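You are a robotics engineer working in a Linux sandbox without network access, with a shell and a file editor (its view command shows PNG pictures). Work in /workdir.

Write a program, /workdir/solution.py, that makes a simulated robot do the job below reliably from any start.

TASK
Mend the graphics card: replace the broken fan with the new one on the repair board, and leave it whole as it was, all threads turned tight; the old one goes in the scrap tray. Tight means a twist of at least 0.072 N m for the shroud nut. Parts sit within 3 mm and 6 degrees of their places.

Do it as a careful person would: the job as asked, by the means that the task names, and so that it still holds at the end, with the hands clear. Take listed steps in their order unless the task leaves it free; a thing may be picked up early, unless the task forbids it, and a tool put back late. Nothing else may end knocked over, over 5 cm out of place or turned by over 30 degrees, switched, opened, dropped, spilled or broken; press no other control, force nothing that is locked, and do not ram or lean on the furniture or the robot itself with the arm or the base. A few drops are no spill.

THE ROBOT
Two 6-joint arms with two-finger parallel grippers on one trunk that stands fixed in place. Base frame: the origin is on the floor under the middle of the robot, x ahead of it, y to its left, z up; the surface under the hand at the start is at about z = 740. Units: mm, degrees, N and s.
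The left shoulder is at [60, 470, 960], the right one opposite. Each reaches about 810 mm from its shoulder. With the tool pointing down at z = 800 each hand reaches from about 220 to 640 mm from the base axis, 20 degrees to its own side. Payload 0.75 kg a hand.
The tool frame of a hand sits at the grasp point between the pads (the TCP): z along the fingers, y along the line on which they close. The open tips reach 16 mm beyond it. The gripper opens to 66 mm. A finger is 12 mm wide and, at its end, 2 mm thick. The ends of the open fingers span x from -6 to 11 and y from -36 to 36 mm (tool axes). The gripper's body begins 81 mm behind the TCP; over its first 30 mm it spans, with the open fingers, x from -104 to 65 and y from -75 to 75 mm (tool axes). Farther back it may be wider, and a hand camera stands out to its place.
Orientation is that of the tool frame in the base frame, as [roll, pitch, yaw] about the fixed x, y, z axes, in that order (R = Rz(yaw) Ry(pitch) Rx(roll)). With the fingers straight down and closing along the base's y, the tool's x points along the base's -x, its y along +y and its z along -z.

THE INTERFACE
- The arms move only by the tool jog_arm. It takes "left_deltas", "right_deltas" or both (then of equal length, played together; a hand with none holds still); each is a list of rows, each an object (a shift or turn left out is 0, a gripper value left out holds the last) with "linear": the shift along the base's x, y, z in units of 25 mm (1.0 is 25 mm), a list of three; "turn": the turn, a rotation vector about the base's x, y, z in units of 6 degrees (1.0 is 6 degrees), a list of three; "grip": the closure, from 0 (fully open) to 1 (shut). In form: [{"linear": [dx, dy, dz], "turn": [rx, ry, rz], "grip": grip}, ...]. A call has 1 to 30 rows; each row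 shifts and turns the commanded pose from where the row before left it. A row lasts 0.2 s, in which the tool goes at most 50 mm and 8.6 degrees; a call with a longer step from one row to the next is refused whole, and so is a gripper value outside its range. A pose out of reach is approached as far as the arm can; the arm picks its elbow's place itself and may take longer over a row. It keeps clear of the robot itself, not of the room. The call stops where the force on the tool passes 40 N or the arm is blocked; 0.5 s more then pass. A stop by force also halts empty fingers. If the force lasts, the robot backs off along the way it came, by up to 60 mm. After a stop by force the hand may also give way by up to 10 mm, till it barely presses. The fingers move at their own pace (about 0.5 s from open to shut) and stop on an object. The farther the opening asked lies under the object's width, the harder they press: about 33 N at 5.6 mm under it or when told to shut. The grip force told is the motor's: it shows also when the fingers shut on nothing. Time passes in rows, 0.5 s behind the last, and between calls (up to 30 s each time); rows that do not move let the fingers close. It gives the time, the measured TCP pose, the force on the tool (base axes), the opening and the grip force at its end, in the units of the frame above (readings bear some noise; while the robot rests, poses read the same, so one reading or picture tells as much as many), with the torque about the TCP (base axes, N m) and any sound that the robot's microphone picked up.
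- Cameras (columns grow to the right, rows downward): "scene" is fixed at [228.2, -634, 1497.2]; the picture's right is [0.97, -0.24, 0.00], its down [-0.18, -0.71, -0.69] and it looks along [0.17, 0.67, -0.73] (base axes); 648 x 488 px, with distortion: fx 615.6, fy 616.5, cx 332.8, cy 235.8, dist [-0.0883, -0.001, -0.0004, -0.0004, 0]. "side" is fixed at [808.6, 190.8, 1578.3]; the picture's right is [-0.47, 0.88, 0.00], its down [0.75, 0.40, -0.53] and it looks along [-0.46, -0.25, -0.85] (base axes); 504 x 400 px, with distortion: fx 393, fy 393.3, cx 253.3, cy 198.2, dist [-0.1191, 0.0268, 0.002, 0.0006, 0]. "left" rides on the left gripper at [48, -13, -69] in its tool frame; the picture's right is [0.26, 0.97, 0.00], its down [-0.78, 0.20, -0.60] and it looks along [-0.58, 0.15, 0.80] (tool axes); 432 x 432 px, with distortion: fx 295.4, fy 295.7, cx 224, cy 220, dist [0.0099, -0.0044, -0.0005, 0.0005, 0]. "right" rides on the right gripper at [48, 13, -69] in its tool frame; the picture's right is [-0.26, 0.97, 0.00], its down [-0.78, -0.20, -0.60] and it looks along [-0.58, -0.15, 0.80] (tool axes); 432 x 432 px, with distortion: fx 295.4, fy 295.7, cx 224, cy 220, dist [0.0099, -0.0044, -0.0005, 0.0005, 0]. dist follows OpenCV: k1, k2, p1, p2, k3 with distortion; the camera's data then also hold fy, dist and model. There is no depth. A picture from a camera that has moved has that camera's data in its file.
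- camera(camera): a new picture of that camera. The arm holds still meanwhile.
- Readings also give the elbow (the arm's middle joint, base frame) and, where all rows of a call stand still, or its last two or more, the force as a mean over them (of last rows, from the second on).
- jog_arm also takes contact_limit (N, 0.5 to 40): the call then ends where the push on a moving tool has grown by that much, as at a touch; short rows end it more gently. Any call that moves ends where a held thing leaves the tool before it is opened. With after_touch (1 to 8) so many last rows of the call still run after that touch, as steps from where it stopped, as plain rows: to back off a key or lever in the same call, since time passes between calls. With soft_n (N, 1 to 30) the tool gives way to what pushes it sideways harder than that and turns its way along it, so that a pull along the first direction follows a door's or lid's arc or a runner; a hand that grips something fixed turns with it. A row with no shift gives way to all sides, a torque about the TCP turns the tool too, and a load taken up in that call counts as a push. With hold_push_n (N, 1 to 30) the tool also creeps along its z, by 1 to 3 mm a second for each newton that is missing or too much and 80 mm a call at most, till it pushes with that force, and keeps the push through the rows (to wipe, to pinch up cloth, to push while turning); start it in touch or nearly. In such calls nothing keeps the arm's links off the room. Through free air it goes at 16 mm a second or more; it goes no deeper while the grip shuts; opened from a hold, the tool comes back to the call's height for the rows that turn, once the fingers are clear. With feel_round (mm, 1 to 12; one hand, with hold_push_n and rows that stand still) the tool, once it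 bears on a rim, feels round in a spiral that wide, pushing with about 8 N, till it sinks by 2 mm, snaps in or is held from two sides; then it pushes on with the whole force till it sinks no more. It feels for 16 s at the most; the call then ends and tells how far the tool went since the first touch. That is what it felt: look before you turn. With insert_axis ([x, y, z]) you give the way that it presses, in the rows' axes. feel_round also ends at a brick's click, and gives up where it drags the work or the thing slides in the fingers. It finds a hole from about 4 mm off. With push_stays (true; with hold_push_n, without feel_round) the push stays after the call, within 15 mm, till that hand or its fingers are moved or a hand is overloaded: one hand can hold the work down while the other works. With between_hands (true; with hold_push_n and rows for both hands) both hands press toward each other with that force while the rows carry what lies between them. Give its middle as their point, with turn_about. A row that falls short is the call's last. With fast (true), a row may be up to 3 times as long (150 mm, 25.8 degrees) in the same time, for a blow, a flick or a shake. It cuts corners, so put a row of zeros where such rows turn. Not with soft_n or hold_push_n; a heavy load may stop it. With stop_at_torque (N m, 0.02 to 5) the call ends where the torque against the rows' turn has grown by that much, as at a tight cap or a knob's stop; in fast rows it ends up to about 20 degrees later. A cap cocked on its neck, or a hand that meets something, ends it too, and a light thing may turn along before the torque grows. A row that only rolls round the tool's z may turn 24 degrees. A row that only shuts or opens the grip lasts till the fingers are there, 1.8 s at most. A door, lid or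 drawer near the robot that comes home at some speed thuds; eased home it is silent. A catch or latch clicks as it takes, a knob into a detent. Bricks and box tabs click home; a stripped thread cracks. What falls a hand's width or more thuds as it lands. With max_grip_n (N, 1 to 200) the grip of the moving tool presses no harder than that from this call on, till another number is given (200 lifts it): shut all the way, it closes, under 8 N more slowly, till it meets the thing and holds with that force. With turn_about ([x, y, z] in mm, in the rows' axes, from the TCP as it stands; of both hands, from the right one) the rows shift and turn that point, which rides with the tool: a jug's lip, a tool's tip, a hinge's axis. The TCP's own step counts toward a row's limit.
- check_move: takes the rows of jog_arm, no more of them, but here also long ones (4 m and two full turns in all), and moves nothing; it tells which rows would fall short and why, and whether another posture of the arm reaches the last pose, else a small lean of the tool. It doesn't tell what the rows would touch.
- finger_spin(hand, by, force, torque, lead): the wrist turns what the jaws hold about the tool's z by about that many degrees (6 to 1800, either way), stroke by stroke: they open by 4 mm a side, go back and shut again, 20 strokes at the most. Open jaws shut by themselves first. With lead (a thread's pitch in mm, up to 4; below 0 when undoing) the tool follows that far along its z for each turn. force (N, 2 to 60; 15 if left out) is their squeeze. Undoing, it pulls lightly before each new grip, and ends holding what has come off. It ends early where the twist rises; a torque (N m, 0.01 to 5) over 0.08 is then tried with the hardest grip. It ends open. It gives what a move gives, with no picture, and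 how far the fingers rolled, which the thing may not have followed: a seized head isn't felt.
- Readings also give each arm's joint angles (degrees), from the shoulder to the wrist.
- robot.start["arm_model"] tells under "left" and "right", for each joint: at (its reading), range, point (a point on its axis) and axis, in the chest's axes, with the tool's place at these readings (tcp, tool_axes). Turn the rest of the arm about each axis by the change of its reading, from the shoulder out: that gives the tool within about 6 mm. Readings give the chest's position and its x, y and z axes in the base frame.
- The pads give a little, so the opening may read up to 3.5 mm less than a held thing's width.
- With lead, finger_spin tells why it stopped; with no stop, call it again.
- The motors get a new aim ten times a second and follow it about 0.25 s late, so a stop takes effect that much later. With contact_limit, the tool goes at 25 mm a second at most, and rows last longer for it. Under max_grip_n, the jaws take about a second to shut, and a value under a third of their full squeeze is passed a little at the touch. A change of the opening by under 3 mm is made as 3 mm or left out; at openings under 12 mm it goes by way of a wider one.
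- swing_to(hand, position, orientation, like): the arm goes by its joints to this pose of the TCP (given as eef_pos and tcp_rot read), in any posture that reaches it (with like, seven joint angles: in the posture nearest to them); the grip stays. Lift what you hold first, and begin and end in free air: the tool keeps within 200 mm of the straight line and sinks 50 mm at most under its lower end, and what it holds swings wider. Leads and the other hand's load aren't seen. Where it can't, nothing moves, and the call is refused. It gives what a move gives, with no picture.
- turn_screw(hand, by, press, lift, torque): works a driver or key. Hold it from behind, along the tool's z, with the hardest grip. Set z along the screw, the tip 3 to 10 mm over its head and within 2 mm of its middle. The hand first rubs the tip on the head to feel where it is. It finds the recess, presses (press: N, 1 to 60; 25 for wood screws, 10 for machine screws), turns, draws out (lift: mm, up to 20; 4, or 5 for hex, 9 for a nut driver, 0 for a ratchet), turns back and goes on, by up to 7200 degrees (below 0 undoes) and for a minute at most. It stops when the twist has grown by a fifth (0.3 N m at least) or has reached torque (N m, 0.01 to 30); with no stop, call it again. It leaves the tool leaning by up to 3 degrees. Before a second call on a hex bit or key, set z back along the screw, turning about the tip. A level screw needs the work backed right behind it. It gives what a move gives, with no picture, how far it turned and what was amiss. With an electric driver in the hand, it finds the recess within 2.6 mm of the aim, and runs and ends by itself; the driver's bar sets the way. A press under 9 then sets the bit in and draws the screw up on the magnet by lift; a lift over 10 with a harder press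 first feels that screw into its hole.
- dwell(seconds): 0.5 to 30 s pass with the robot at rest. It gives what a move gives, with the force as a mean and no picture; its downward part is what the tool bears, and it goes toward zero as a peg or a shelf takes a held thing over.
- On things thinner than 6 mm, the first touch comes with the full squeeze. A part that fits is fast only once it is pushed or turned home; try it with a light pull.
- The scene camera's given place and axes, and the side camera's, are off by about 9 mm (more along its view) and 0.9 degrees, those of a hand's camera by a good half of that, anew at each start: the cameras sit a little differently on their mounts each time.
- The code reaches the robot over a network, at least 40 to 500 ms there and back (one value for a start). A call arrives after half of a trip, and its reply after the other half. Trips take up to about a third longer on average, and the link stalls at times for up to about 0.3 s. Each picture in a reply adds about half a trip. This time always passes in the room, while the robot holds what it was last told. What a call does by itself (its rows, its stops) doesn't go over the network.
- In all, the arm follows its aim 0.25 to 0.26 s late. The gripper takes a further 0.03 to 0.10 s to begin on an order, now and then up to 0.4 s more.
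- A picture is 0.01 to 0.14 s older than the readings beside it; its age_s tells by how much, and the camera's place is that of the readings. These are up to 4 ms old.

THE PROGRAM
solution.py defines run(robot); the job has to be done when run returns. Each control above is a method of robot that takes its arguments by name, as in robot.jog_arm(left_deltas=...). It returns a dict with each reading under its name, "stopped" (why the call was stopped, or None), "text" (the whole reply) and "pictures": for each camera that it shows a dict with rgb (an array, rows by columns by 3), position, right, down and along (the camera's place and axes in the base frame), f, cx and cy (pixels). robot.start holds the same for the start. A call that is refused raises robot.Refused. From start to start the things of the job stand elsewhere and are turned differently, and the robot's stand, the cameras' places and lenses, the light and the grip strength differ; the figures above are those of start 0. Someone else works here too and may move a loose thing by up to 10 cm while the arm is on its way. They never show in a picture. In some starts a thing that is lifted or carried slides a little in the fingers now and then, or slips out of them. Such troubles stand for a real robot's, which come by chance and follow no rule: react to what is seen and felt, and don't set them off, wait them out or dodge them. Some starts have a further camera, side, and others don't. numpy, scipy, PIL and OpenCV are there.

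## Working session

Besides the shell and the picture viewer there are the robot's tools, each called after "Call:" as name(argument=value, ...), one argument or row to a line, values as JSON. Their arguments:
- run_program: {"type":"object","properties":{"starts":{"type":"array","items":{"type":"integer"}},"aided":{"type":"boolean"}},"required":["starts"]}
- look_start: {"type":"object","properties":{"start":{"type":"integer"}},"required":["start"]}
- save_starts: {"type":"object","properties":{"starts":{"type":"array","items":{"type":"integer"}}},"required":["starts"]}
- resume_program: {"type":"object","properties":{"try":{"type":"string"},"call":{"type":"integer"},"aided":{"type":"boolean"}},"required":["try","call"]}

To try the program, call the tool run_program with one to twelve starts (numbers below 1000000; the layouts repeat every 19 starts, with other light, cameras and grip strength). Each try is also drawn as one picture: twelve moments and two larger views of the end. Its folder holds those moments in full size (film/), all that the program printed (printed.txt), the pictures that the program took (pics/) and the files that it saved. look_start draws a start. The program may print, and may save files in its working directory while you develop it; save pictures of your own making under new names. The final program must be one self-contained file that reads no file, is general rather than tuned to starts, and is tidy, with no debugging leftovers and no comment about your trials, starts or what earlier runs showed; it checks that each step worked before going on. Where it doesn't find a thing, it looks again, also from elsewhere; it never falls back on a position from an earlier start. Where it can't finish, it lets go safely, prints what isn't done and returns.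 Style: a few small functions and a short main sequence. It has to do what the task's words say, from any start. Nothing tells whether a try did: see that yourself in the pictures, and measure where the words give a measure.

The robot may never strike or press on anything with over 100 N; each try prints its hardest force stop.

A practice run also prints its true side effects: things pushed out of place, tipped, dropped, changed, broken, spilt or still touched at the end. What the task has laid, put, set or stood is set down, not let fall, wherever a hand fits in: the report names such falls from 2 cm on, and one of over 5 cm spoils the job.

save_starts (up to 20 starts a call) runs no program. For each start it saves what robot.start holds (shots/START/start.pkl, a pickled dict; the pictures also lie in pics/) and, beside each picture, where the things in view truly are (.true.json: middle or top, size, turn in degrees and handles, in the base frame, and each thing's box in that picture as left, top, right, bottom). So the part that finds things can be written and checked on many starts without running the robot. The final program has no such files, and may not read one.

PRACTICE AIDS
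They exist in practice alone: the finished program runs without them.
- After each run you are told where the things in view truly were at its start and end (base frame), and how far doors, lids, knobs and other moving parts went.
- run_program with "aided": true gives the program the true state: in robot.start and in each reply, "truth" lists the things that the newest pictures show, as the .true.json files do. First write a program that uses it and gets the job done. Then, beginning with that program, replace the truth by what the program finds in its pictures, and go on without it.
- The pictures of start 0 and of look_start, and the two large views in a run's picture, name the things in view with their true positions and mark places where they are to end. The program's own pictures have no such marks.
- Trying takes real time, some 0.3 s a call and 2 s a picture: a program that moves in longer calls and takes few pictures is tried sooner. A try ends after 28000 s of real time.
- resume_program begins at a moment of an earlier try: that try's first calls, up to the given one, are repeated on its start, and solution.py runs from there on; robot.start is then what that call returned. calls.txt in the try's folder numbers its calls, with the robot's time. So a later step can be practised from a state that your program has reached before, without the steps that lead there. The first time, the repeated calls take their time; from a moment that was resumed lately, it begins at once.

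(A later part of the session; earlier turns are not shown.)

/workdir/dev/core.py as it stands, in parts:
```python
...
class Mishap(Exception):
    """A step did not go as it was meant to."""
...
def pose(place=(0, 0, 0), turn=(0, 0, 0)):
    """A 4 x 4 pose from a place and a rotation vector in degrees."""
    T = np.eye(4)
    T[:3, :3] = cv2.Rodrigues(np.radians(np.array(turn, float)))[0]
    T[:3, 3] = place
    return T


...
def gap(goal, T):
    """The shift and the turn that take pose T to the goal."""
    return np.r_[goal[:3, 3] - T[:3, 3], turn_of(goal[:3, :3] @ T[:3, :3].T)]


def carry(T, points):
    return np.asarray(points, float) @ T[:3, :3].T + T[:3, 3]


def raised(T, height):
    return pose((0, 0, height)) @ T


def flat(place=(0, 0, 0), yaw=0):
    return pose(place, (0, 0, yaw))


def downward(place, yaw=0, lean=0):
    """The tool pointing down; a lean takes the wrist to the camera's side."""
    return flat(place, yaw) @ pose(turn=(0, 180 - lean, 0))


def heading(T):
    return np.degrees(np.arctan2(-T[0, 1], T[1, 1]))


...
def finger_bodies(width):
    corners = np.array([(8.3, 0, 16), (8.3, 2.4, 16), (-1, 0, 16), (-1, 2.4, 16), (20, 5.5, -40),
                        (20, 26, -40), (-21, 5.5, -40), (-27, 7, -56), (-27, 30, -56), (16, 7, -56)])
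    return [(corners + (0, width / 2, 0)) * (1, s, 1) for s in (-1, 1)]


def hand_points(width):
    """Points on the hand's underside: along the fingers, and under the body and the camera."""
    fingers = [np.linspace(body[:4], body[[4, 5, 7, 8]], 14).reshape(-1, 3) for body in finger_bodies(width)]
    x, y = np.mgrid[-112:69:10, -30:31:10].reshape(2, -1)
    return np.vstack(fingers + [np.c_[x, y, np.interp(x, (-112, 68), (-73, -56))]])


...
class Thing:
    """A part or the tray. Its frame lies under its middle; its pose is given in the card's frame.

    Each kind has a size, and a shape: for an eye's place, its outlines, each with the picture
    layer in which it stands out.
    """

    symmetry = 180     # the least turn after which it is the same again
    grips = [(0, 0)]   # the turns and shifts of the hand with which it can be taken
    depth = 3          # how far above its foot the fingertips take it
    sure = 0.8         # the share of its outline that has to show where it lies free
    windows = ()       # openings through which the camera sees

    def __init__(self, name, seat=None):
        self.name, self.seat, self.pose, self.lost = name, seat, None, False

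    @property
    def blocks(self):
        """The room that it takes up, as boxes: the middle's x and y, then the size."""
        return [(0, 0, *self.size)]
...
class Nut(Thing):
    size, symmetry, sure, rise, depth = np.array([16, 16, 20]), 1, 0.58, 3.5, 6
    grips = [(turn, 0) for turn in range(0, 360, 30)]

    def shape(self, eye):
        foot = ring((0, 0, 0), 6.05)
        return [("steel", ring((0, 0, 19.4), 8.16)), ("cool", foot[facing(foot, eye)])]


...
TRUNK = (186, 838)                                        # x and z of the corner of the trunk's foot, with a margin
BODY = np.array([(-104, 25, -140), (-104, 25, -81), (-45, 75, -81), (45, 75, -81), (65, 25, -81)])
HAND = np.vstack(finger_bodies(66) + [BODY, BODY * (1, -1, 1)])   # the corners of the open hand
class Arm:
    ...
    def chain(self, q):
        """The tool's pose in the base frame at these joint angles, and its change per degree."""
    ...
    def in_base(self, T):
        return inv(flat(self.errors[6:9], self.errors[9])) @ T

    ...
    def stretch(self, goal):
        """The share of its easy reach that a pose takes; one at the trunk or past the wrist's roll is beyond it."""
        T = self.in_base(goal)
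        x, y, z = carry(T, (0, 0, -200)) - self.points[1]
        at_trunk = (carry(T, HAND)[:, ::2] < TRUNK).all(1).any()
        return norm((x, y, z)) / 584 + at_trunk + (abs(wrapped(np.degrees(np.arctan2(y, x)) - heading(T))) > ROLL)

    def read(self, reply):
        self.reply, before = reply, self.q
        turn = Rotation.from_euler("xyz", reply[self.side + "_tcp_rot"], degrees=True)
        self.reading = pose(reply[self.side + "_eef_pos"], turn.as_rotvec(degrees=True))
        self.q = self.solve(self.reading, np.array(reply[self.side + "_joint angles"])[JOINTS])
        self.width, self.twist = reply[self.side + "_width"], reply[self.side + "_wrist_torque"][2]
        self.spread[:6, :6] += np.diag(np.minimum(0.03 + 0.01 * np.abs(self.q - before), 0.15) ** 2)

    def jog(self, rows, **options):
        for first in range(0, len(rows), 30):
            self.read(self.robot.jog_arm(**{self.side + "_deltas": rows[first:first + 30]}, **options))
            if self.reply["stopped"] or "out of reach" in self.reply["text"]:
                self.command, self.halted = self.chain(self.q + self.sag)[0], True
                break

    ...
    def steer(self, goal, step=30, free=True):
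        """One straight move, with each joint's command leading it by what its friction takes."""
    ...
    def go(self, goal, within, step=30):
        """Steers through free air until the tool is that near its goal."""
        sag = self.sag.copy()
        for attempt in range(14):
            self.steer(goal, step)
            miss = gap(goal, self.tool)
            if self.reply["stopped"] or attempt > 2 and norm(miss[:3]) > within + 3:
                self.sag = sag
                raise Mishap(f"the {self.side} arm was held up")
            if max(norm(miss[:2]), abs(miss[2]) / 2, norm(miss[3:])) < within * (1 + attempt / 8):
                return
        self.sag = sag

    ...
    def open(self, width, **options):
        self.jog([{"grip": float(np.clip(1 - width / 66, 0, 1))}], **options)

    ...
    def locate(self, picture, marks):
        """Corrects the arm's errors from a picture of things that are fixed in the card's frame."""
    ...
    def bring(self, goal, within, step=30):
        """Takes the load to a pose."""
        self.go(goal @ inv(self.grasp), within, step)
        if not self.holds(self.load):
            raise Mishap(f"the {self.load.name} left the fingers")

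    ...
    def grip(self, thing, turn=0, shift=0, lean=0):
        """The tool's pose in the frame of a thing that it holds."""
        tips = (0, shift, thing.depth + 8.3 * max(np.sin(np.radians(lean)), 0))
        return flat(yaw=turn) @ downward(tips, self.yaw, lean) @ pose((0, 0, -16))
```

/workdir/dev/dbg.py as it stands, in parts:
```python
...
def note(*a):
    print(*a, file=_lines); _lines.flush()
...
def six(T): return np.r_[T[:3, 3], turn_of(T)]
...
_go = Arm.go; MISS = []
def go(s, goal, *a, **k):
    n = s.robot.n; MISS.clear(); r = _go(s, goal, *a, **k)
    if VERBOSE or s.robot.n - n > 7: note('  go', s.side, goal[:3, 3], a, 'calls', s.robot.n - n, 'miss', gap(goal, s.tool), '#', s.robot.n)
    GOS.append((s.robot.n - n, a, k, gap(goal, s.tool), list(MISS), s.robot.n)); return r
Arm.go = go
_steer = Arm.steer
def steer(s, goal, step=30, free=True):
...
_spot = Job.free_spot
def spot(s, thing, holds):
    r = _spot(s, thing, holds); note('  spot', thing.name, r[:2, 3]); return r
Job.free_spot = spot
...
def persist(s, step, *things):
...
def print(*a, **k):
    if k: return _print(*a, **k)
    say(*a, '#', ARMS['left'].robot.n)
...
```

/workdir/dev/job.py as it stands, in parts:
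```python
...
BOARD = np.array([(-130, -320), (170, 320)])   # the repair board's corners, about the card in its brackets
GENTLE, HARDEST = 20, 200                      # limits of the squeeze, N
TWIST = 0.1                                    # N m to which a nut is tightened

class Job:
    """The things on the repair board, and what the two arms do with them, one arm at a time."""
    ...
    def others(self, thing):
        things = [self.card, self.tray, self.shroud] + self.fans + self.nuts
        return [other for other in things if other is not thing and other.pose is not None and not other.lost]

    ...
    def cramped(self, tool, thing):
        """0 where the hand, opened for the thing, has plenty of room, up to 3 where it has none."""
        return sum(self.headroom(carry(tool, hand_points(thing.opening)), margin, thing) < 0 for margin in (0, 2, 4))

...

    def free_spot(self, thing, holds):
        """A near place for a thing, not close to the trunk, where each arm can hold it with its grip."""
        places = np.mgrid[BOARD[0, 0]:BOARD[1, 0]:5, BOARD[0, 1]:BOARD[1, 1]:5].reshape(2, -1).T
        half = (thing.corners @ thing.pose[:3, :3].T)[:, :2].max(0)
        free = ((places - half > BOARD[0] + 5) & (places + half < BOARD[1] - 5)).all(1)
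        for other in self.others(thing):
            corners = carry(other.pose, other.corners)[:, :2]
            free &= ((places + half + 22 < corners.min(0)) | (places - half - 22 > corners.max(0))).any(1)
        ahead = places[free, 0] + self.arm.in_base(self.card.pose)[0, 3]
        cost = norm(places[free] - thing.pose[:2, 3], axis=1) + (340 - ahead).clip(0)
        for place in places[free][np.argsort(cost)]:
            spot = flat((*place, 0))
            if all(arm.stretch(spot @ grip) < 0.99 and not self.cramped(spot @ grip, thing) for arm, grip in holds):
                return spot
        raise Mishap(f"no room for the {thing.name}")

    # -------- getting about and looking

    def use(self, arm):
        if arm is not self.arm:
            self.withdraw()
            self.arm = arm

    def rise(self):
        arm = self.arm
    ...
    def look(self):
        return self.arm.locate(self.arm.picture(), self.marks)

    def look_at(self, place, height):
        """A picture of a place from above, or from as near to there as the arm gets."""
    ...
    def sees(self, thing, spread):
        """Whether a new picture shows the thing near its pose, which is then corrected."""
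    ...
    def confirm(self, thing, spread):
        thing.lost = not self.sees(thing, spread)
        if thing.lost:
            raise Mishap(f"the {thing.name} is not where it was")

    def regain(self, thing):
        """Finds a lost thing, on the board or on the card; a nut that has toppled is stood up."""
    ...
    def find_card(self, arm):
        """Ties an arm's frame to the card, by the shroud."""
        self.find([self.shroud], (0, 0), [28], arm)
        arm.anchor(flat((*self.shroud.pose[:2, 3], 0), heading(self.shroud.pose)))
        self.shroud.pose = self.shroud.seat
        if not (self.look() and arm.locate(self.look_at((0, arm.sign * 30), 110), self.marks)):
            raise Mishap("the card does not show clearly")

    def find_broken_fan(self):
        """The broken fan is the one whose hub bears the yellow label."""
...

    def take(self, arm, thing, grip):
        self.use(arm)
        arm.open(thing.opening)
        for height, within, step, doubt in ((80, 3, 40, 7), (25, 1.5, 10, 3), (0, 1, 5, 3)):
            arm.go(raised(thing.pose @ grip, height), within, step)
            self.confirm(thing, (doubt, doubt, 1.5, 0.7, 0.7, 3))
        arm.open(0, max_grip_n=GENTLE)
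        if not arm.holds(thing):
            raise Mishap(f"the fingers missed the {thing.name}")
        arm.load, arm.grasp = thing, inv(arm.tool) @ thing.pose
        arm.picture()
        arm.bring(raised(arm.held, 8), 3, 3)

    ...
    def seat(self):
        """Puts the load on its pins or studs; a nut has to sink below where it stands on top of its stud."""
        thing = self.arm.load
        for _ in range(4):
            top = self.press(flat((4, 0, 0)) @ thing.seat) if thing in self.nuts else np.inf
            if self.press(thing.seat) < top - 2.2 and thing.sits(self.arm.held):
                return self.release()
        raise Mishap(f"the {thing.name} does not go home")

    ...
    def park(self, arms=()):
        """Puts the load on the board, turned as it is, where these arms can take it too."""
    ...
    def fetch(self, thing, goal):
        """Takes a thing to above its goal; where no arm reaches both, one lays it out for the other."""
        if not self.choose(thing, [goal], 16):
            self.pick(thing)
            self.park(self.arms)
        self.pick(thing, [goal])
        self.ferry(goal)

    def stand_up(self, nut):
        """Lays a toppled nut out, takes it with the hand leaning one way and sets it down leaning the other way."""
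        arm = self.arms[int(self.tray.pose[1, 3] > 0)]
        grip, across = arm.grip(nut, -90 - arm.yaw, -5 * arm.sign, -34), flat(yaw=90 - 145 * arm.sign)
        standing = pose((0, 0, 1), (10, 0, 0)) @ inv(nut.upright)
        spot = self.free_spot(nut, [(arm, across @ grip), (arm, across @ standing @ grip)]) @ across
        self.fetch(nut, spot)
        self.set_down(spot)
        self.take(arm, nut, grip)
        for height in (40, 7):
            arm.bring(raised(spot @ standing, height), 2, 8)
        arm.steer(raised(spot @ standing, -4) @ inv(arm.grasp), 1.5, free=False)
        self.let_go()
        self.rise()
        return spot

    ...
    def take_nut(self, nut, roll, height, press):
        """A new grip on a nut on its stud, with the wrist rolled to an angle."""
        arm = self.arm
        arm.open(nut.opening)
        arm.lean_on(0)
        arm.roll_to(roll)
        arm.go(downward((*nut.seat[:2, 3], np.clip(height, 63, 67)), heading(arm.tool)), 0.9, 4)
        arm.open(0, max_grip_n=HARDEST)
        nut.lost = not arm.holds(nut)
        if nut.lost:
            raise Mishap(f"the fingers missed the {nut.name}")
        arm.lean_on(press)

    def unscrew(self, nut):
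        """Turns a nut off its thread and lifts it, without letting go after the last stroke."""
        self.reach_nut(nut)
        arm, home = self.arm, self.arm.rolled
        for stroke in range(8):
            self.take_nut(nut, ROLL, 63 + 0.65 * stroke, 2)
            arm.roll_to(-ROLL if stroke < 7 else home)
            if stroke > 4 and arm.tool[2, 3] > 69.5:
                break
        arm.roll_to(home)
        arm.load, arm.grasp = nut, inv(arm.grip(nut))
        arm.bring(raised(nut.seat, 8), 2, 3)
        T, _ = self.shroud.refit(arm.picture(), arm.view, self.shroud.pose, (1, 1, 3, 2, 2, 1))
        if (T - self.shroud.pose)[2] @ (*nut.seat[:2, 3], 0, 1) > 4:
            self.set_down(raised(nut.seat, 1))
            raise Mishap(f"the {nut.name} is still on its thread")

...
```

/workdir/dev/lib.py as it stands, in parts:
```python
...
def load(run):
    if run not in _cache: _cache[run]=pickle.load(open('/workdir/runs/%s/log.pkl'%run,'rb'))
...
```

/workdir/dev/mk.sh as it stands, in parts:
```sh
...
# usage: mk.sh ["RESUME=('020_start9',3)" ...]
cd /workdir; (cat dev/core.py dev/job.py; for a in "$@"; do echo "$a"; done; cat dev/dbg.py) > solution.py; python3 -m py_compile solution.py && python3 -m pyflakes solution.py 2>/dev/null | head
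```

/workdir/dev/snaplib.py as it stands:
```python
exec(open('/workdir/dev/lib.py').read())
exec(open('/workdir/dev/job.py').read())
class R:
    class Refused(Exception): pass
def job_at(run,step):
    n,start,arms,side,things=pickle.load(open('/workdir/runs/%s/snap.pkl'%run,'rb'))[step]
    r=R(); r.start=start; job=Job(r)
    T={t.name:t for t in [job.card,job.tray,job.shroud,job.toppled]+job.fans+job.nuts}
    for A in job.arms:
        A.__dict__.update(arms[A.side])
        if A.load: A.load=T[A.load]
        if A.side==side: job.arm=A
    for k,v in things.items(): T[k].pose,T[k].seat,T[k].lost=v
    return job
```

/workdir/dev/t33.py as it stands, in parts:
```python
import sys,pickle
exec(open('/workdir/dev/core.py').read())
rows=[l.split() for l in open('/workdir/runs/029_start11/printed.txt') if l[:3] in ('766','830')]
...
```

```bash
cd /workdir; python3 - <<'EOF'
import re
c=open('dev/core.py').read()
def rep(s,a,b):
    assert s.count(a)==1,(a,s.count(a)); return s.replace(a,b)
c=rep(c,'''    """Points on the hand's underside: along the fingers, and under the body and the camera."""
    fingers = [np.linspace(body[:4], body[[4, 5, 7, 8]], 14).reshape(-1, 3) for body in finger_bodies(width)]
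    x, y = np.mgrid[-112:69:10, -30:31:10].reshape(2, -1)
    return np.vstack(fingers + [np.c_[x, y, np.interp(x, (-112, 68), (-73, -56))]])''',
'''    """Points that need room: along the fingers, under the body and the camera, and on the line of sight."""
    fingers = [np.linspace(body[:4], body[[4, 5, 7, 8]], 14).reshape(-1, 3) for body in finger_bodies(width)]
    x, y = np.mgrid[-112:69:10, -30:31:10].reshape(2, -1)
    sight = np.linspace((14, 0, 14), (52, 0, -60), 14)
    return np.vstack(fingers + [np.c_[x, y, np.interp(x, (-112, 68), (-73, -56))], sight])''')
c=rep(c,'''    depth = 3          # how far above its foot the fingertips take it
''','''    depth = 3          # how far above its foot the fingertips take it
    squeeze = 20       # the most that the fingers press it, N
''')
c=rep(c,"size, symmetry, sure, rise, depth = np.array([16, 16, 20]), 1, 0.58, 3.5, 6","size, symmetry, sure, rise, depth, squeeze = np.array([16, 16, 20]), 1, 0.58, 3.5, 8, 200")
c=rep(c,'''        sag = self.sag.copy()
        for attempt in range(14):
            self.steer(goal, step)
            miss = gap(goal, self.tool)
            if self.reply["stopped"] or attempt > 2 and norm(miss[:3]) > within + 3:
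''','''        sag, lasting = self.sag.copy(), []
        for attempt in range(14):
            self.steer(goal, step)
            miss = gap(goal, self.tool)
            lasting = lasting[-2:] + [miss[:3]]
            if self.reply["stopped"] or attempt > 2 and (np.dot(lasting, miss[:3]) > (within + 3) ** 2).all():
''')
c=rep(c,'''        tips = (0, shift, thing.depth + 8.3 * max(np.sin(np.radians(lean)), 0))
        return flat(yaw=turn) @ downward(tips, self.yaw, lean) @ pose((0, 0, -16))''',
'''        tips = (0, shift, thing.depth + 4.7 * abs(np.sin(np.radians(lean))))
        return flat(yaw=turn) @ downward(tips, self.yaw, lean) @ pose(-TIPS)''')
c=rep(c,'''BODY = np.array(''','''TIPS = np.array([3.3, 0, 16])                             # the middle between the fingertips, tool frame
BODY = np.array(''')
open('dev/core.py','w').write(c)
j=open('dev/job.py').read()
j=rep(j,'''GENTLE, HARDEST = 20, 200                      # limits of the squeeze, N
''','')
j=rep(j,j[j.index("    def free_spot("):j.index("    # -------- getting about")],'''    def free_spot(self, thing, turn, holds):
        """A pose on the board, near the thing and not close to the trunk, at which each arm can hold it."""
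        places = np.mgrid[BOARD[0, 0]:BOARD[1, 0]:5, BOARD[0, 1]:BOARD[1, 1]:5].reshape(2, -1).T
        half = carry(flat(yaw=turn), thing.corners)[:, :2].max(0)
        room = np.where(((places - half > BOARD[0] + 5) & (places + half < BOARD[1] - 5)).all(1), 22.0, 0)
        for other in self.others(thing):
            corners = carry(other.pose, other.corners)[:, :2]
            room = np.minimum(room, np.maximum(corners.min(0) - places - half, places - half - corners.max(0)).max(1))
        ahead = places[:, 0] + self.arm.in_base(self.card.pose)[0, 3]
        cost = norm(places - thing.pose[:2, 3], axis=1) + (340 - ahead).clip(0) - 30 * room
        for place in places[room > 6][np.argsort(cost[room > 6])]:
            spot = flat((*place, 0), turn)
            if all(arm.stretch(spot @ grip) < 0.99 and not self.cramped(spot @ grip, thing) for arm, grip in holds):
                return spot
        raise Mishap(f"no room for the {thing.name}")

''')
j=rep(j,'''        if not (self.look() and arm.locate(self.look_at((0, arm.sign * 30), 110), self.marks)):
            raise Mishap("the card does not show clearly")
''','''        self.look()
        if not all(arm.locate(self.look_at((0, arm.sign * y), 110), self.marks) for y in (150, 90, 30)):
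            raise Mishap("the card does not show clearly")
''')
j=rep(j,'''        for height, within, step, doubt in ((80, 3, 40, 7), (25, 1.5, 10, 3), (0, 1, 5, 3)):
            arm.go(raised(thing.pose @ grip, height), within, step)
            self.confirm(thing, (doubt, doubt, 1.5, 0.7, 0.7, 3))
        arm.open(0, max_grip_n=GENTLE)
        if not arm.holds(thing):
            raise Mishap(f"the fingers missed the {thing.name}")
        arm.load, arm.grasp = thing, inv(arm.tool) @ thing.pose
''','''        for height, within, step, doubt in ((80, 3, 40, 7), (25, 1.5, 10, 3)):
            arm.go(raised(thing.pose @ grip, height), within, step)
            self.confirm(thing, (doubt, doubt, 1.5, 0.7, 0.7, 3))
        arm.go(thing.pose @ grip, 1, 5)
        self.sees(thing, (2, 2, 1.5, 0.7, 0.7, 3))
        self.pinch(thing)
        arm.load, arm.grasp = thing, inv(arm.tool) @ thing.pose
        arm.grasp[1, 3] = 0
''')
j=rep(j,'''    def take(self, arm, thing, grip):''','''    def pinch(self, thing):
        self.arm.open(0, max_grip_n=thing.squeeze)
        thing.lost = not self.arm.holds(thing)
        if thing.lost:
            raise Mishap(f"the fingers missed the {thing.name}")

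    def take(self, arm, thing, grip):''')
j=rep(j,'''        arm.open(0, max_grip_n=HARDEST)
        nut.lost = not arm.holds(nut)
        if nut.lost:
            raise Mishap(f"the fingers missed the {nut.name}")
''','''        self.pinch(nut)
''')
j=rep(j,'''        thing = self.arm.load
        thing.pose, turn = self.arm.held, flat(yaw=heading(self.arm.held))
        holds = [(self.arm, turn @ inv(self.arm.grasp))] + [(arm, arm.grip(thing)) for arm in arms]
        spot = self.free_spot(thing, holds) @ turn
''','''        thing, turn = self.arm.load, heading(self.arm.held)
        holds = [(self.arm, inv(self.arm.grasp))] + [(arm, flat(yaw=-turn) @ arm.grip(thing)) for arm in arms]
        spot = self.free_spot(thing, turn, holds)
''')
j=rep(j,'''        grip, across = arm.grip(nut, -90 - arm.yaw, -5 * arm.sign, -34), flat(yaw=90 - 145 * arm.sign)
''','''        grip = arm.grip(nut, -90 - arm.yaw, -5 * arm.sign, -34)
''')
j=rep(j,"spot = self.free_spot(nut, [(arm, across @ grip), (arm, across @ standing @ grip)]) @ across","spot = self.free_spot(nut, 90 - 145 * arm.sign, [(arm, grip), (arm, standing @ grip)])")
j=rep(j,"arm.load, arm.grasp = nut, inv(arm.grip(nut))","arm.load, arm.grasp = nut, inv(downward((0, 0, 22), arm.yaw))")
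open('dev/job.py','w').write(j)
d=open('dev/dbg.py').read()
d=rep(d,'''def spot(s, thing, holds):
    r = _spot(s, thing, holds);''','''def spot(s, thing, *a):
    r = _spot(s, thing, *a);''')
d=rep(d,"    n = s.robot.n; MISS.clear(); r = _go(s, goal, *a, **k)\n","""    n = s.robot.n; MISS.clear()
    try: r = _go(s, goal, *a, **k)
    except Mishap:
        note('  HELD', goal[:3, 3], a, *[m[:3] for m in MISS]); raise
""")
open('dev/dbg.py','w').write(d)
EOF
cat > dev/t40.py <<'EOF'
exec(open('/workdir/dev/snaplib.py').read())
job=job_at('033_start11',5); thing=job.shroud; arm=job.arm; thing.pose=thing.seat
print(job.free_spot(thing,heading(arm.held),[(arm,inv(arm.grasp))])[:3,3])
EOF
python3 dev/t40.py; python3 - <<'EOF'
import pickle,glob,numpy as np
n=0;bad=0
for f in glob.glob('/workdir/runs/033*/gos.pkl'):
    for calls,a,k,g,M,at in pickle.load(open(f,'rb')):
        n+=1
        for i in range(3,len(M)):
            L=[m[:3] for m in M[i-2:i+1]]
            if (np.dot(L,L[-1])>(a[0]+3)**2).all(): bad+=1; print(f,at,a,np.round(L,1))
print(n,bad)
EOF
```

```text
[135.   0.   0.]
2275 0
```

```bash
cd /workdir; cat > dev/exp8.py <<'EOF'
RES=[]
def truez(job):
    A=job.arm; r=A.robot.last; p=np.array(A.reading[:3,3])
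    nuts=[t for t in r.get('truth',[]) if t['name']=='shroud nut' and 'centre' in t]
    t=min(nuts,key=lambda t:norm(np.array(t['centre'])-p))
    return dict(z=t['centre'][2],tilt=t['tilt'],c=t['centre'],held=six(A.held),rz=A.reading[2,3],w=A.width,n=A.robot.n,grasp=A.grasp[:3,3].copy(),F=A.reply[A.side+'_ft_force'])
def pressA(job,goal,over):
    arm,thing=job.arm,job.arm.load
    arm.bring(raised(goal, thing.rise + 4), 1.2, 5); job.look()
    arm.bring(raised(goal, thing.rise + 2), 0.5, 2)
    arm.steer(raised(goal, -over) @ inv(arm.grasp), 1.5, free=False)
    job.look()
    return truez(job)
def feel(job,goal):
    arm,thing=job.arm,job.arm.load
    arm.bring(raised(goal, thing.rise + 4), 1.2, 5); job.look()
    arm.bring(raised(goal, thing.rise + 2), 0.8, 2)
    t=arm.robot.t
    arm.jog([{},{}],hold_push_n=8,feel_round=5,insert_axis=[0,0,-1])
    arm.command, arm.halted = arm.chain(arm.q + arm.sag)[0], True
    text=[l for l in arm.reply['text'].split('\n') if 'first touch' in l]; st_=arm.reply['stopped']; t=arm.robot.t-t
    job.look()
    return dict(truez(job),text=text,stopped=st_,t=t)
def trial(job,nut,kind):
    job.regain(nut); job.fetch(nut,nut.seat)
    for rep in range(3):
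        if kind=='A':
            g=pressA(job,flat((4,0,0))@nut.seat,2.5); c=pressA(job,nut.seat,2.5); RES.append((kind,nut.name,rep,g,c))
        else:
            RES.append((kind,nut.name,rep,feel(job,flat((3,0,0))@nut.seat)))
        note('RES',RES[-1]); pickle.dump(RES,open('res.pkl','wb'))
    job.arm.bring(raised(nut.seat,10),2,3)
    job.park()
def run(robot):
    job = Job(robot); left, right = job.nuts
    for step,*things in [(job.prepare,), (job.survey,), (job.take_off, left), (job.take_off, right)]:
        if not job.persist(step,*things): return
    def A(nut): trial(job,nut,'A')
    def B(nut): trial(job,nut,'B')
    for step,nut in ((A,right),(A,left),(B,left),(B,right)):
        if not job.persist(step,nut): return
    job.persist(job.withdraw)
EOF
cp solution.py dev/fallback_033.py
cat dev/core.py dev/job.py dev/exp8.py dev/dbg.py > solution.py; python3 -m py_compile solution.py
```

```text
(no output)
```

Call:
run_program(
  starts=[11,115,114,110,116,117,118,100],
  aided=true,
)

```text
start 11: the program ran to its end; ended at 887 s after 653 calls; force stops 0; side effects: none; picture: runs/034_start11/film.png
truly, at the start (base frame, mm): fan shroud middle [293.0, -28.0, 783.0], turned -90.0 degrees; fan middle [336.0, 174.0, 754.0], turned -84.0 degrees; fan middle [293.0, -59.0, 780.0], turned -90.0 degrees; shroud nut middle [293.0, 41.0, 799.0], turned -90.0 degrees; shroud nut middle [293.0, -97.0, 799.0], turned -90.0 degrees; broken fan middle [293.0, 3.0, 780.0], turned -90.0 degrees; scrap tray top [353.0, -263.0, 752.0], turned -90.0 degrees; scrap tray middle [353.0, -263.0, 760.0], turned -90.0 degrees; graphics card middle [289.0, -27.0, 777.0], turned -90.0 degrees; repair board middle [313.0, -28.0, 752.0],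 turned -90.0 degrees; graphics card leaflet middle [613.0, -99.0, 873.0], turned -85.0 degrees
truly, at the end (base frame, mm): fan shroud middle [294.0, -28.0, 783.0], turned -90.0 degrees; fan middle [336.0, 174.0, 754.0], turned -84.0 degrees; fan middle [294.0, -60.0, 780.0], turned -90.0 degrees; shroud nut middle [402.0, 183.0, 758.0], turned -43.0 degrees; shroud nut middle [370.0, -103.0, 756.0], turned -177.0 degrees; broken fan middle [293.0, 2.0, 780.0], turned -90.0 degrees; scrap tray top [353.0, -263.0, 752.0], turned -90.0 degrees; graphics card middle [289.0, -27.0, 777.0], turned -90.0 degrees; repair board middle [313.0, -28.0, 752.0], turned -90.0 degrees; scrap tray middle [353.0, -263.0, 760.0], turned -90.0 degrees; graphics card leaflet middle [613.0, -99.0, 873.0], turned -85.0 degrees
the left nut is not where it was # 445
the right nut is not where it was # 624
the right arm was held up # 633
the right arm was held up # 638
the right arm was held up # 643
the right arm was held up # 648
the right arm was held up # 653

start 115: the program ran to its end; ended at 857 s after 570 calls; force stops 0; side effects: none; picture: runs/034_start115/film.png
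truly, at the start (base frame, mm): fan shroud middle [393.0, -28.0, 783.0], turned -90.0 degrees; fan middle [314.0, 160.0, 754.0], turned 169.0 degrees; fan middle [393.0, -59.0, 780.0], turned -90.0 degrees; shroud nut middle [393.0, 41.0, 799.0], turned -90.0 degrees; shroud nut middle [393.0, -97.0, 799.0], turned -90.0 degrees; broken fan middle [393.0, 3.0, 780.0], turned -90.0 degrees; scrap tray top [453.0, -263.0, 752.0], turned -90.0 degrees; scrap tray middle [453.0, -263.0, 760.0], turned -90.0 degrees; graphics card middle [389.0, -27.0, 777.0], turned -90.0 degrees; repair board middle [413.0, -28.0, 752.0], turned -90.0 degrees
truly, at the end (base frame, mm): fan shroud middle [392.0, -26.0, 783.0], turned -90.0 degrees; fan middle [314.0, 160.0, 754.0], turned 169.0 degrees; fan middle [392.0, -59.0, 780.0], turned -90.0 degrees; shroud nut middle [391.0, 98.0, 758.0], turned -165.0 degrees; shroud nut middle [392.0, -152.0, 758.0], turned -106.0 degrees; broken fan middle [393.0, 3.0, 780.0], turned -90.0 degrees; scrap tray top [453.0, -263.0, 752.0], turned -90.0 degrees; scrap tray middle [453.0, -263.0, 760.0], turned -90.0 degrees; graphics card middle [389.0, -26.0, 777.0], turned -90.0 degrees; repair board middle [413.0, -28.0, 752.0], turned -90.0 degrees; yellow plug middle [562.0, -727.0, 745.0], turned -90.0 degrees; graphics card leaflet middle [756.0, 48.0, 873.0], turned -90.0 degrees
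the left arm was held up # 440
the left arm was held up # 545
the left arm was held up # 550
the left arm was held up # 555
the left arm was held up # 560
the left arm was held up # 565
the left arm was held up # 570

start 114: the program ran to its end; ended at 729 s after 537 calls; force stops 0; side effects: none; picture: runs/034_start114/film.png
truly, at the start (base frame, mm): fan shroud middle [443.0, -28.0, 783.0], turned -90.0 degrees; fan middle [350.0, 172.0, 754.0], turned 0.0 degrees; fan middle [443.0, -59.0, 780.0], turned -90.0 degrees; shroud nut middle [443.0, 41.0, 799.0], turned -90.0 degrees; shroud nut middle [443.0, -97.0, 799.0], turned -90.0 degrees; broken fan middle [443.0, 3.0, 780.0], turned -90.0 degrees; scrap tray top [503.0, -263.0, 752.0], turned -90.0 degrees; graphics card middle [439.0, -27.0, 777.0], turned -90.0 degrees; repair board middle [463.0, -28.0, 752.0], turned -90.0 degrees; scrap tray middle [503.0, -263.0, 760.0], turned -90.0 degrees
truly, at the end (base frame, mm): fan shroud middle [443.0, -29.0, 783.0], turned -90.0 degrees; fan middle [350.0, 172.0, 754.0], turned 0.0 degrees; fan middle [442.0, -60.0, 780.0], turned -90.0 degrees; shroud nut middle [441.0, 97.0, 758.0], turned -165.0 degrees; shroud nut middle [446.0, -158.0, 756.0], turned -9.0 degrees; broken fan middle [443.0, 2.0, 780.0], turned -90.0 degrees; scrap tray top [503.0, -263.0, 752.0], turned -90.0 degrees; scrap tray middle [503.0, -263.0, 760.0], turned -90.0 degrees; graphics card middle [439.0, -27.0, 777.0], turned -90.0 degrees; repair board middle [463.0, -28.0, 752.0], turned -90.0 degrees; graphics card leaflet middle [744.0, 26.0, 873.0], turned -86.0 degrees
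the right arm was held up # 494
the right nut is not where it was # 513
the right arm was held up # 522
the right arm was held up # 527
the right arm was held up # 532
the right arm was held up # 537

start 110: the program ran to its end; ended at 554 s after 427 calls; force stops 6, the hardest at 60 N; side effects: gpu was pushed out of place; gpu shroud is still touched; gpu nut0 is still touched; picture: runs/034_start110/film.png
truly, at the start (base frame, mm): fan shroud middle [343.0, 22.0, 783.0], turned -90.0 degrees; fan middle [379.0, 263.0, 754.0], turned -80.0 degrees; fan middle [343.0, -9.0, 780.0], turned -90.0 degrees; shroud nut middle [343.0, 91.0, 799.0], turned -90.0 degrees; shroud nut middle [343.0, -47.0, 799.0], turned -90.0 degrees; broken fan middle [343.0, 53.0, 780.0], turned -90.0 degrees; scrap tray top [403.0, -213.0, 752.0], turned -90.0 degrees; scrap tray middle [403.0, -213.0, 760.0], turned -90.0 degrees; graphics card middle [339.0, 23.0, 777.0], turned -90.0 degrees; repair board middle [363.0, 22.0, 752.0], turned -90.0 degrees; graphics card leaflet middle [651.0, 148.0, 873.0], turned -85.0 degrees
truly, at the end (base frame, mm): fan shroud middle [371.0, 86.0, 801.0], turned -67.0 degrees; fan middle [380.0, 262.0, 754.0], turned -80.0 degrees; fan middle [382.0, 57.0, 807.0], turned -67.0 degrees; shroud nut middle [344.0, 152.0, 800.0], turned -157.0 degrees; shroud nut middle [348.0, -101.0, 758.0], turned -106.0 degrees; broken fan middle [359.0, 112.0, 789.0], turned -67.0 degrees; scrap tray top [404.0, -214.0, 752.0], turned -90.0 degrees; graphics card middle [366.0, 82.0, 796.0], turned -67.0 degrees; repair board middle [364.0, 21.0, 752.0], turned -90.0 degrees; scrap tray middle [404.0, -214.0, 760.0],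 turned -90.0 degrees; graphics card leaflet middle [651.0, 148.0, 873.0], turned -85.0 degrees; yellow plug middle [512.0, -677.0, 745.0], turned -90.0 degrees
the left arm was held up # 402
the left arm was held up # 407
the left arm was held up # 412
the left arm was held up # 417
the left arm was held up # 422
the left arm was held up # 427

start 116: the program ran to its end; ended at 521 s after 349 calls; force stops 6, the hardest at 60 N; side effects: gpu was pushed out of place; gpu shroud is still touched; gpu nut1 is still touched; picture: runs/034_start116/film.png
truly, at the start (base frame, mm): fan shroud middle [343.0, -128.0, 783.0], turned -90.0 degrees; fan middle [296.0, 137.0, 754.0], turned -26.0 degrees; fan middle [343.0, -159.0, 780.0], turned -90.0 degrees; shroud nut middle [343.0, -59.0, 799.0], turned -90.0 degrees; shroud nut middle [343.0, -197.0, 799.0], turned -90.0 degrees; broken fan middle [343.0, -97.0, 780.0], turned -90.0 degrees; scrap tray top [403.0, -363.0, 752.0], turned -90.0 degrees; graphics card middle [339.0, -127.0, 777.0], turned -90.0 degrees; repair board middle [363.0, -128.0, 752.0], turned -90.0 degrees; scrap tray middle [403.0, -363.0, 760.0], turned -90.0 degrees; graphics card leaflet middle [658.0, -157.0, 873.0], turned -86.0 degrees
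truly, at the end (base frame, mm): fan shroud middle [355.0, -195.0, 803.0], turned -100.0 degrees; fan middle [296.0, 137.0, 754.0], turned -26.0 degrees; fan middle [349.0, -222.0, 788.0], turned -100.0 degrees; shroud nut middle [345.0, -1.0, 758.0], turned -107.0 degrees; shroud nut middle [343.0, -265.0, 798.0], turned -113.0 degrees; broken fan middle [359.0, -164.0, 808.0], turned -99.0 degrees; scrap tray top [403.0, -363.0, 752.0], turned -90.0 degrees; graphics card middle [350.0, -190.0, 796.0], turned -99.0 degrees; scrap tray middle [403.0, -363.0, 760.0], turned -90.0 degrees; repair board middle [363.0, -128.0, 752.0], turned -90.0 degrees; graphics card leaflet middle [658.0, -157.0, 873.0], turned -86.0 degrees
the right arm was held up # 322
the right arm was held up # 328
the right arm was held up # 333
the right arm was held up # 339
the right arm was held up # 344
the right arm was held up # 349

start 117: the program ran to its end; ended at 820 s after 594 calls; force stops 0; side effects: none; picture: runs/034_start117/film.png
truly, at the start (base frame, mm): fan shroud middle [443.0, -28.0, 783.0], turned -90.0 degrees; fan middle [371.0, 229.0, 754.0], turned -86.0 degrees; fan middle [443.0, -59.0, 780.0], turned -90.0 degrees; shroud nut middle [443.0, 41.0, 799.0], turned -90.0 degrees; shroud nut middle [443.0, -97.0, 799.0], turned -90.0 degrees; broken fan middle [443.0, 3.0, 780.0], turned -90.0 degrees; scrap tray top [503.0, -263.0, 752.0], turned -90.0 degrees; scrap tray middle [503.0, -263.0, 760.0], turned -90.0 degrees; graphics card middle [439.0, -27.0, 777.0], turned -90.0 degrees; repair board middle [463.0, -28.0, 752.0], turned -90.0 degrees
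truly, at the end (base frame, mm): fan shroud middle [442.0, -27.0, 783.0], turned -90.0 degrees; fan middle [371.0, 229.0, 754.0], turned -86.0 degrees; fan middle [443.0, -59.0, 780.0], turned -90.0 degrees; shroud nut middle [453.0, 131.0, 758.0], turned 16.0 degrees; shroud nut middle [443.0, -153.0, 758.0], turned -106.0 degrees; broken fan middle [442.0, 2.0, 780.0], turned -90.0 degrees; scrap tray top [503.0, -263.0, 752.0], turned -90.0 degrees; scrap tray middle [503.0, -263.0, 760.0], turned -90.0 degrees; graphics card middle [439.0, -27.0, 777.0], turned -90.0 degrees; repair board middle [463.0, -28.0, 752.0], turned -90.0 degrees; yellow plug middle [612.0, -727.0, 745.0], turned -90.0 degrees
the left nut is not where it was # 323

start 118: the program ran to its end; ended at 487 s after 348 calls; force stops 0; side effects: gpu nut1 is still touched; picture: runs/034_start118/film.png
truly, at the start (base frame, mm): fan shroud middle [393.0, 72.0, 783.0], turned -90.0 degrees; fan middle [391.0, 295.0, 754.0], turned 53.0 degrees; fan middle [393.0, 41.0, 780.0], turned -90.0 degrees; shroud nut middle [393.0, 141.0, 799.0], turned -90.0 degrees; shroud nut middle [393.0, 3.0, 799.0], turned -90.0 degrees; broken fan middle [393.0, 103.0, 780.0], turned -90.0 degrees; scrap tray top [453.0, -163.0, 752.0], turned -90.0 degrees; scrap tray middle [453.0, -163.0, 760.0], turned -90.0 degrees; graphics card middle [389.0, 73.0, 777.0], turned -90.0 degrees; repair board middle [413.0, 72.0, 752.0], turned -90.0 degrees; graphics card leaflet middle [729.0, -23.0, 873.0], turned -79.0 degrees
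truly, at the end (base frame, mm): fan shroud middle [398.0, 72.0, 791.0], turned -87.0 degrees; fan middle [391.0, 295.0, 754.0], turned 53.0 degrees; fan middle [399.0, 41.0, 790.0], turned -87.0 degrees; shroud nut middle [392.0, 196.0, 758.0], turned 166.0 degrees; shroud nut middle [402.0, 4.0, 817.0], turned -176.0 degrees; broken fan middle [396.0, 102.0, 785.0], turned -87.0 degrees; scrap tray top [453.0, -163.0, 752.0], turned -90.0 degrees; graphics card middle [393.0, 72.0, 785.0], turned -87.0 degrees; repair board middle [413.0, 72.0, 752.0], turned -90.0 degrees; scrap tray middle [453.0, -163.0, 760.0], turned -90.0 degrees; graphics card leaflet middle [729.0, -23.0, 873.0], turned -79.0 degrees; yellow plug middle [562.0, -627.0, 745.0], turned -90.0 degrees
the left arm was held up # 318
the left arm was held up # 324
the left arm was held up # 330
the left arm was held up # 336
the left arm was held up # 342
the left arm was held up # 348

start 100: the program ran to its end; ended at 479 s after 342 calls; force stops 3, the hardest at 58 N; side effects: gpu was pushed out of place; gpu shroud is still touched; gpu nut1 is still touched; picture: runs/034_start100/film.png
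truly, at the start (base frame, mm): fan shroud middle [393.0, 22.0, 783.0], turned -90.0 degrees; fan middle [391.0, 253.0, 754.0], turned 130.0 degrees; fan middle [393.0, -9.0, 780.0], turned -90.0 degrees; shroud nut middle [393.0, 91.0, 799.0], turned -90.0 degrees; shroud nut middle [393.0, -47.0, 799.0], turned -90.0 degrees; broken fan middle [393.0, 53.0, 780.0], turned -90.0 degrees; scrap tray top [453.0, -213.0, 752.0], turned -90.0 degrees; graphics card middle [389.0, 23.0, 777.0], turned -90.0 degrees; scrap tray middle [453.0, -213.0, 760.0], turned -90.0 degrees; repair board middle [413.0, 22.0, 752.0], turned -90.0 degrees; graphics card leaflet middle [731.0, 58.0, 873.0], turned -75.0 degrees
truly, at the end (base frame, mm): fan shroud middle [405.0, -44.0, 802.0], turned -96.0 degrees; fan middle [391.0, 254.0, 754.0], turned 130.0 degrees; fan middle [401.0, -72.0, 788.0], turned -96.0 degrees; shroud nut middle [393.0, 148.0, 758.0], turned 176.0 degrees; shroud nut middle [398.0, -115.0, 797.0], turned -109.0 degrees; broken fan middle [408.0, -14.0, 809.0], turned -96.0 degrees; scrap tray top [453.0, -212.0, 752.0], turned -90.0 degrees; graphics card middle [401.0, -40.0, 796.0], turned -96.0 degrees; scrap tray middle [453.0, -212.0, 760.0], turned -90.0 degrees; repair board middle [413.0, 23.0, 752.0], turned -90.0 degrees; graphics card leaflet middle [731.0, 58.0, 873.0], turned -75.0 degrees
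the right arm was held up # 305
the right arm was held up # 309
the right arm was held up # 313
the right arm was held up # 329
the right arm was held up # 336
the right arm was held up # 342
```

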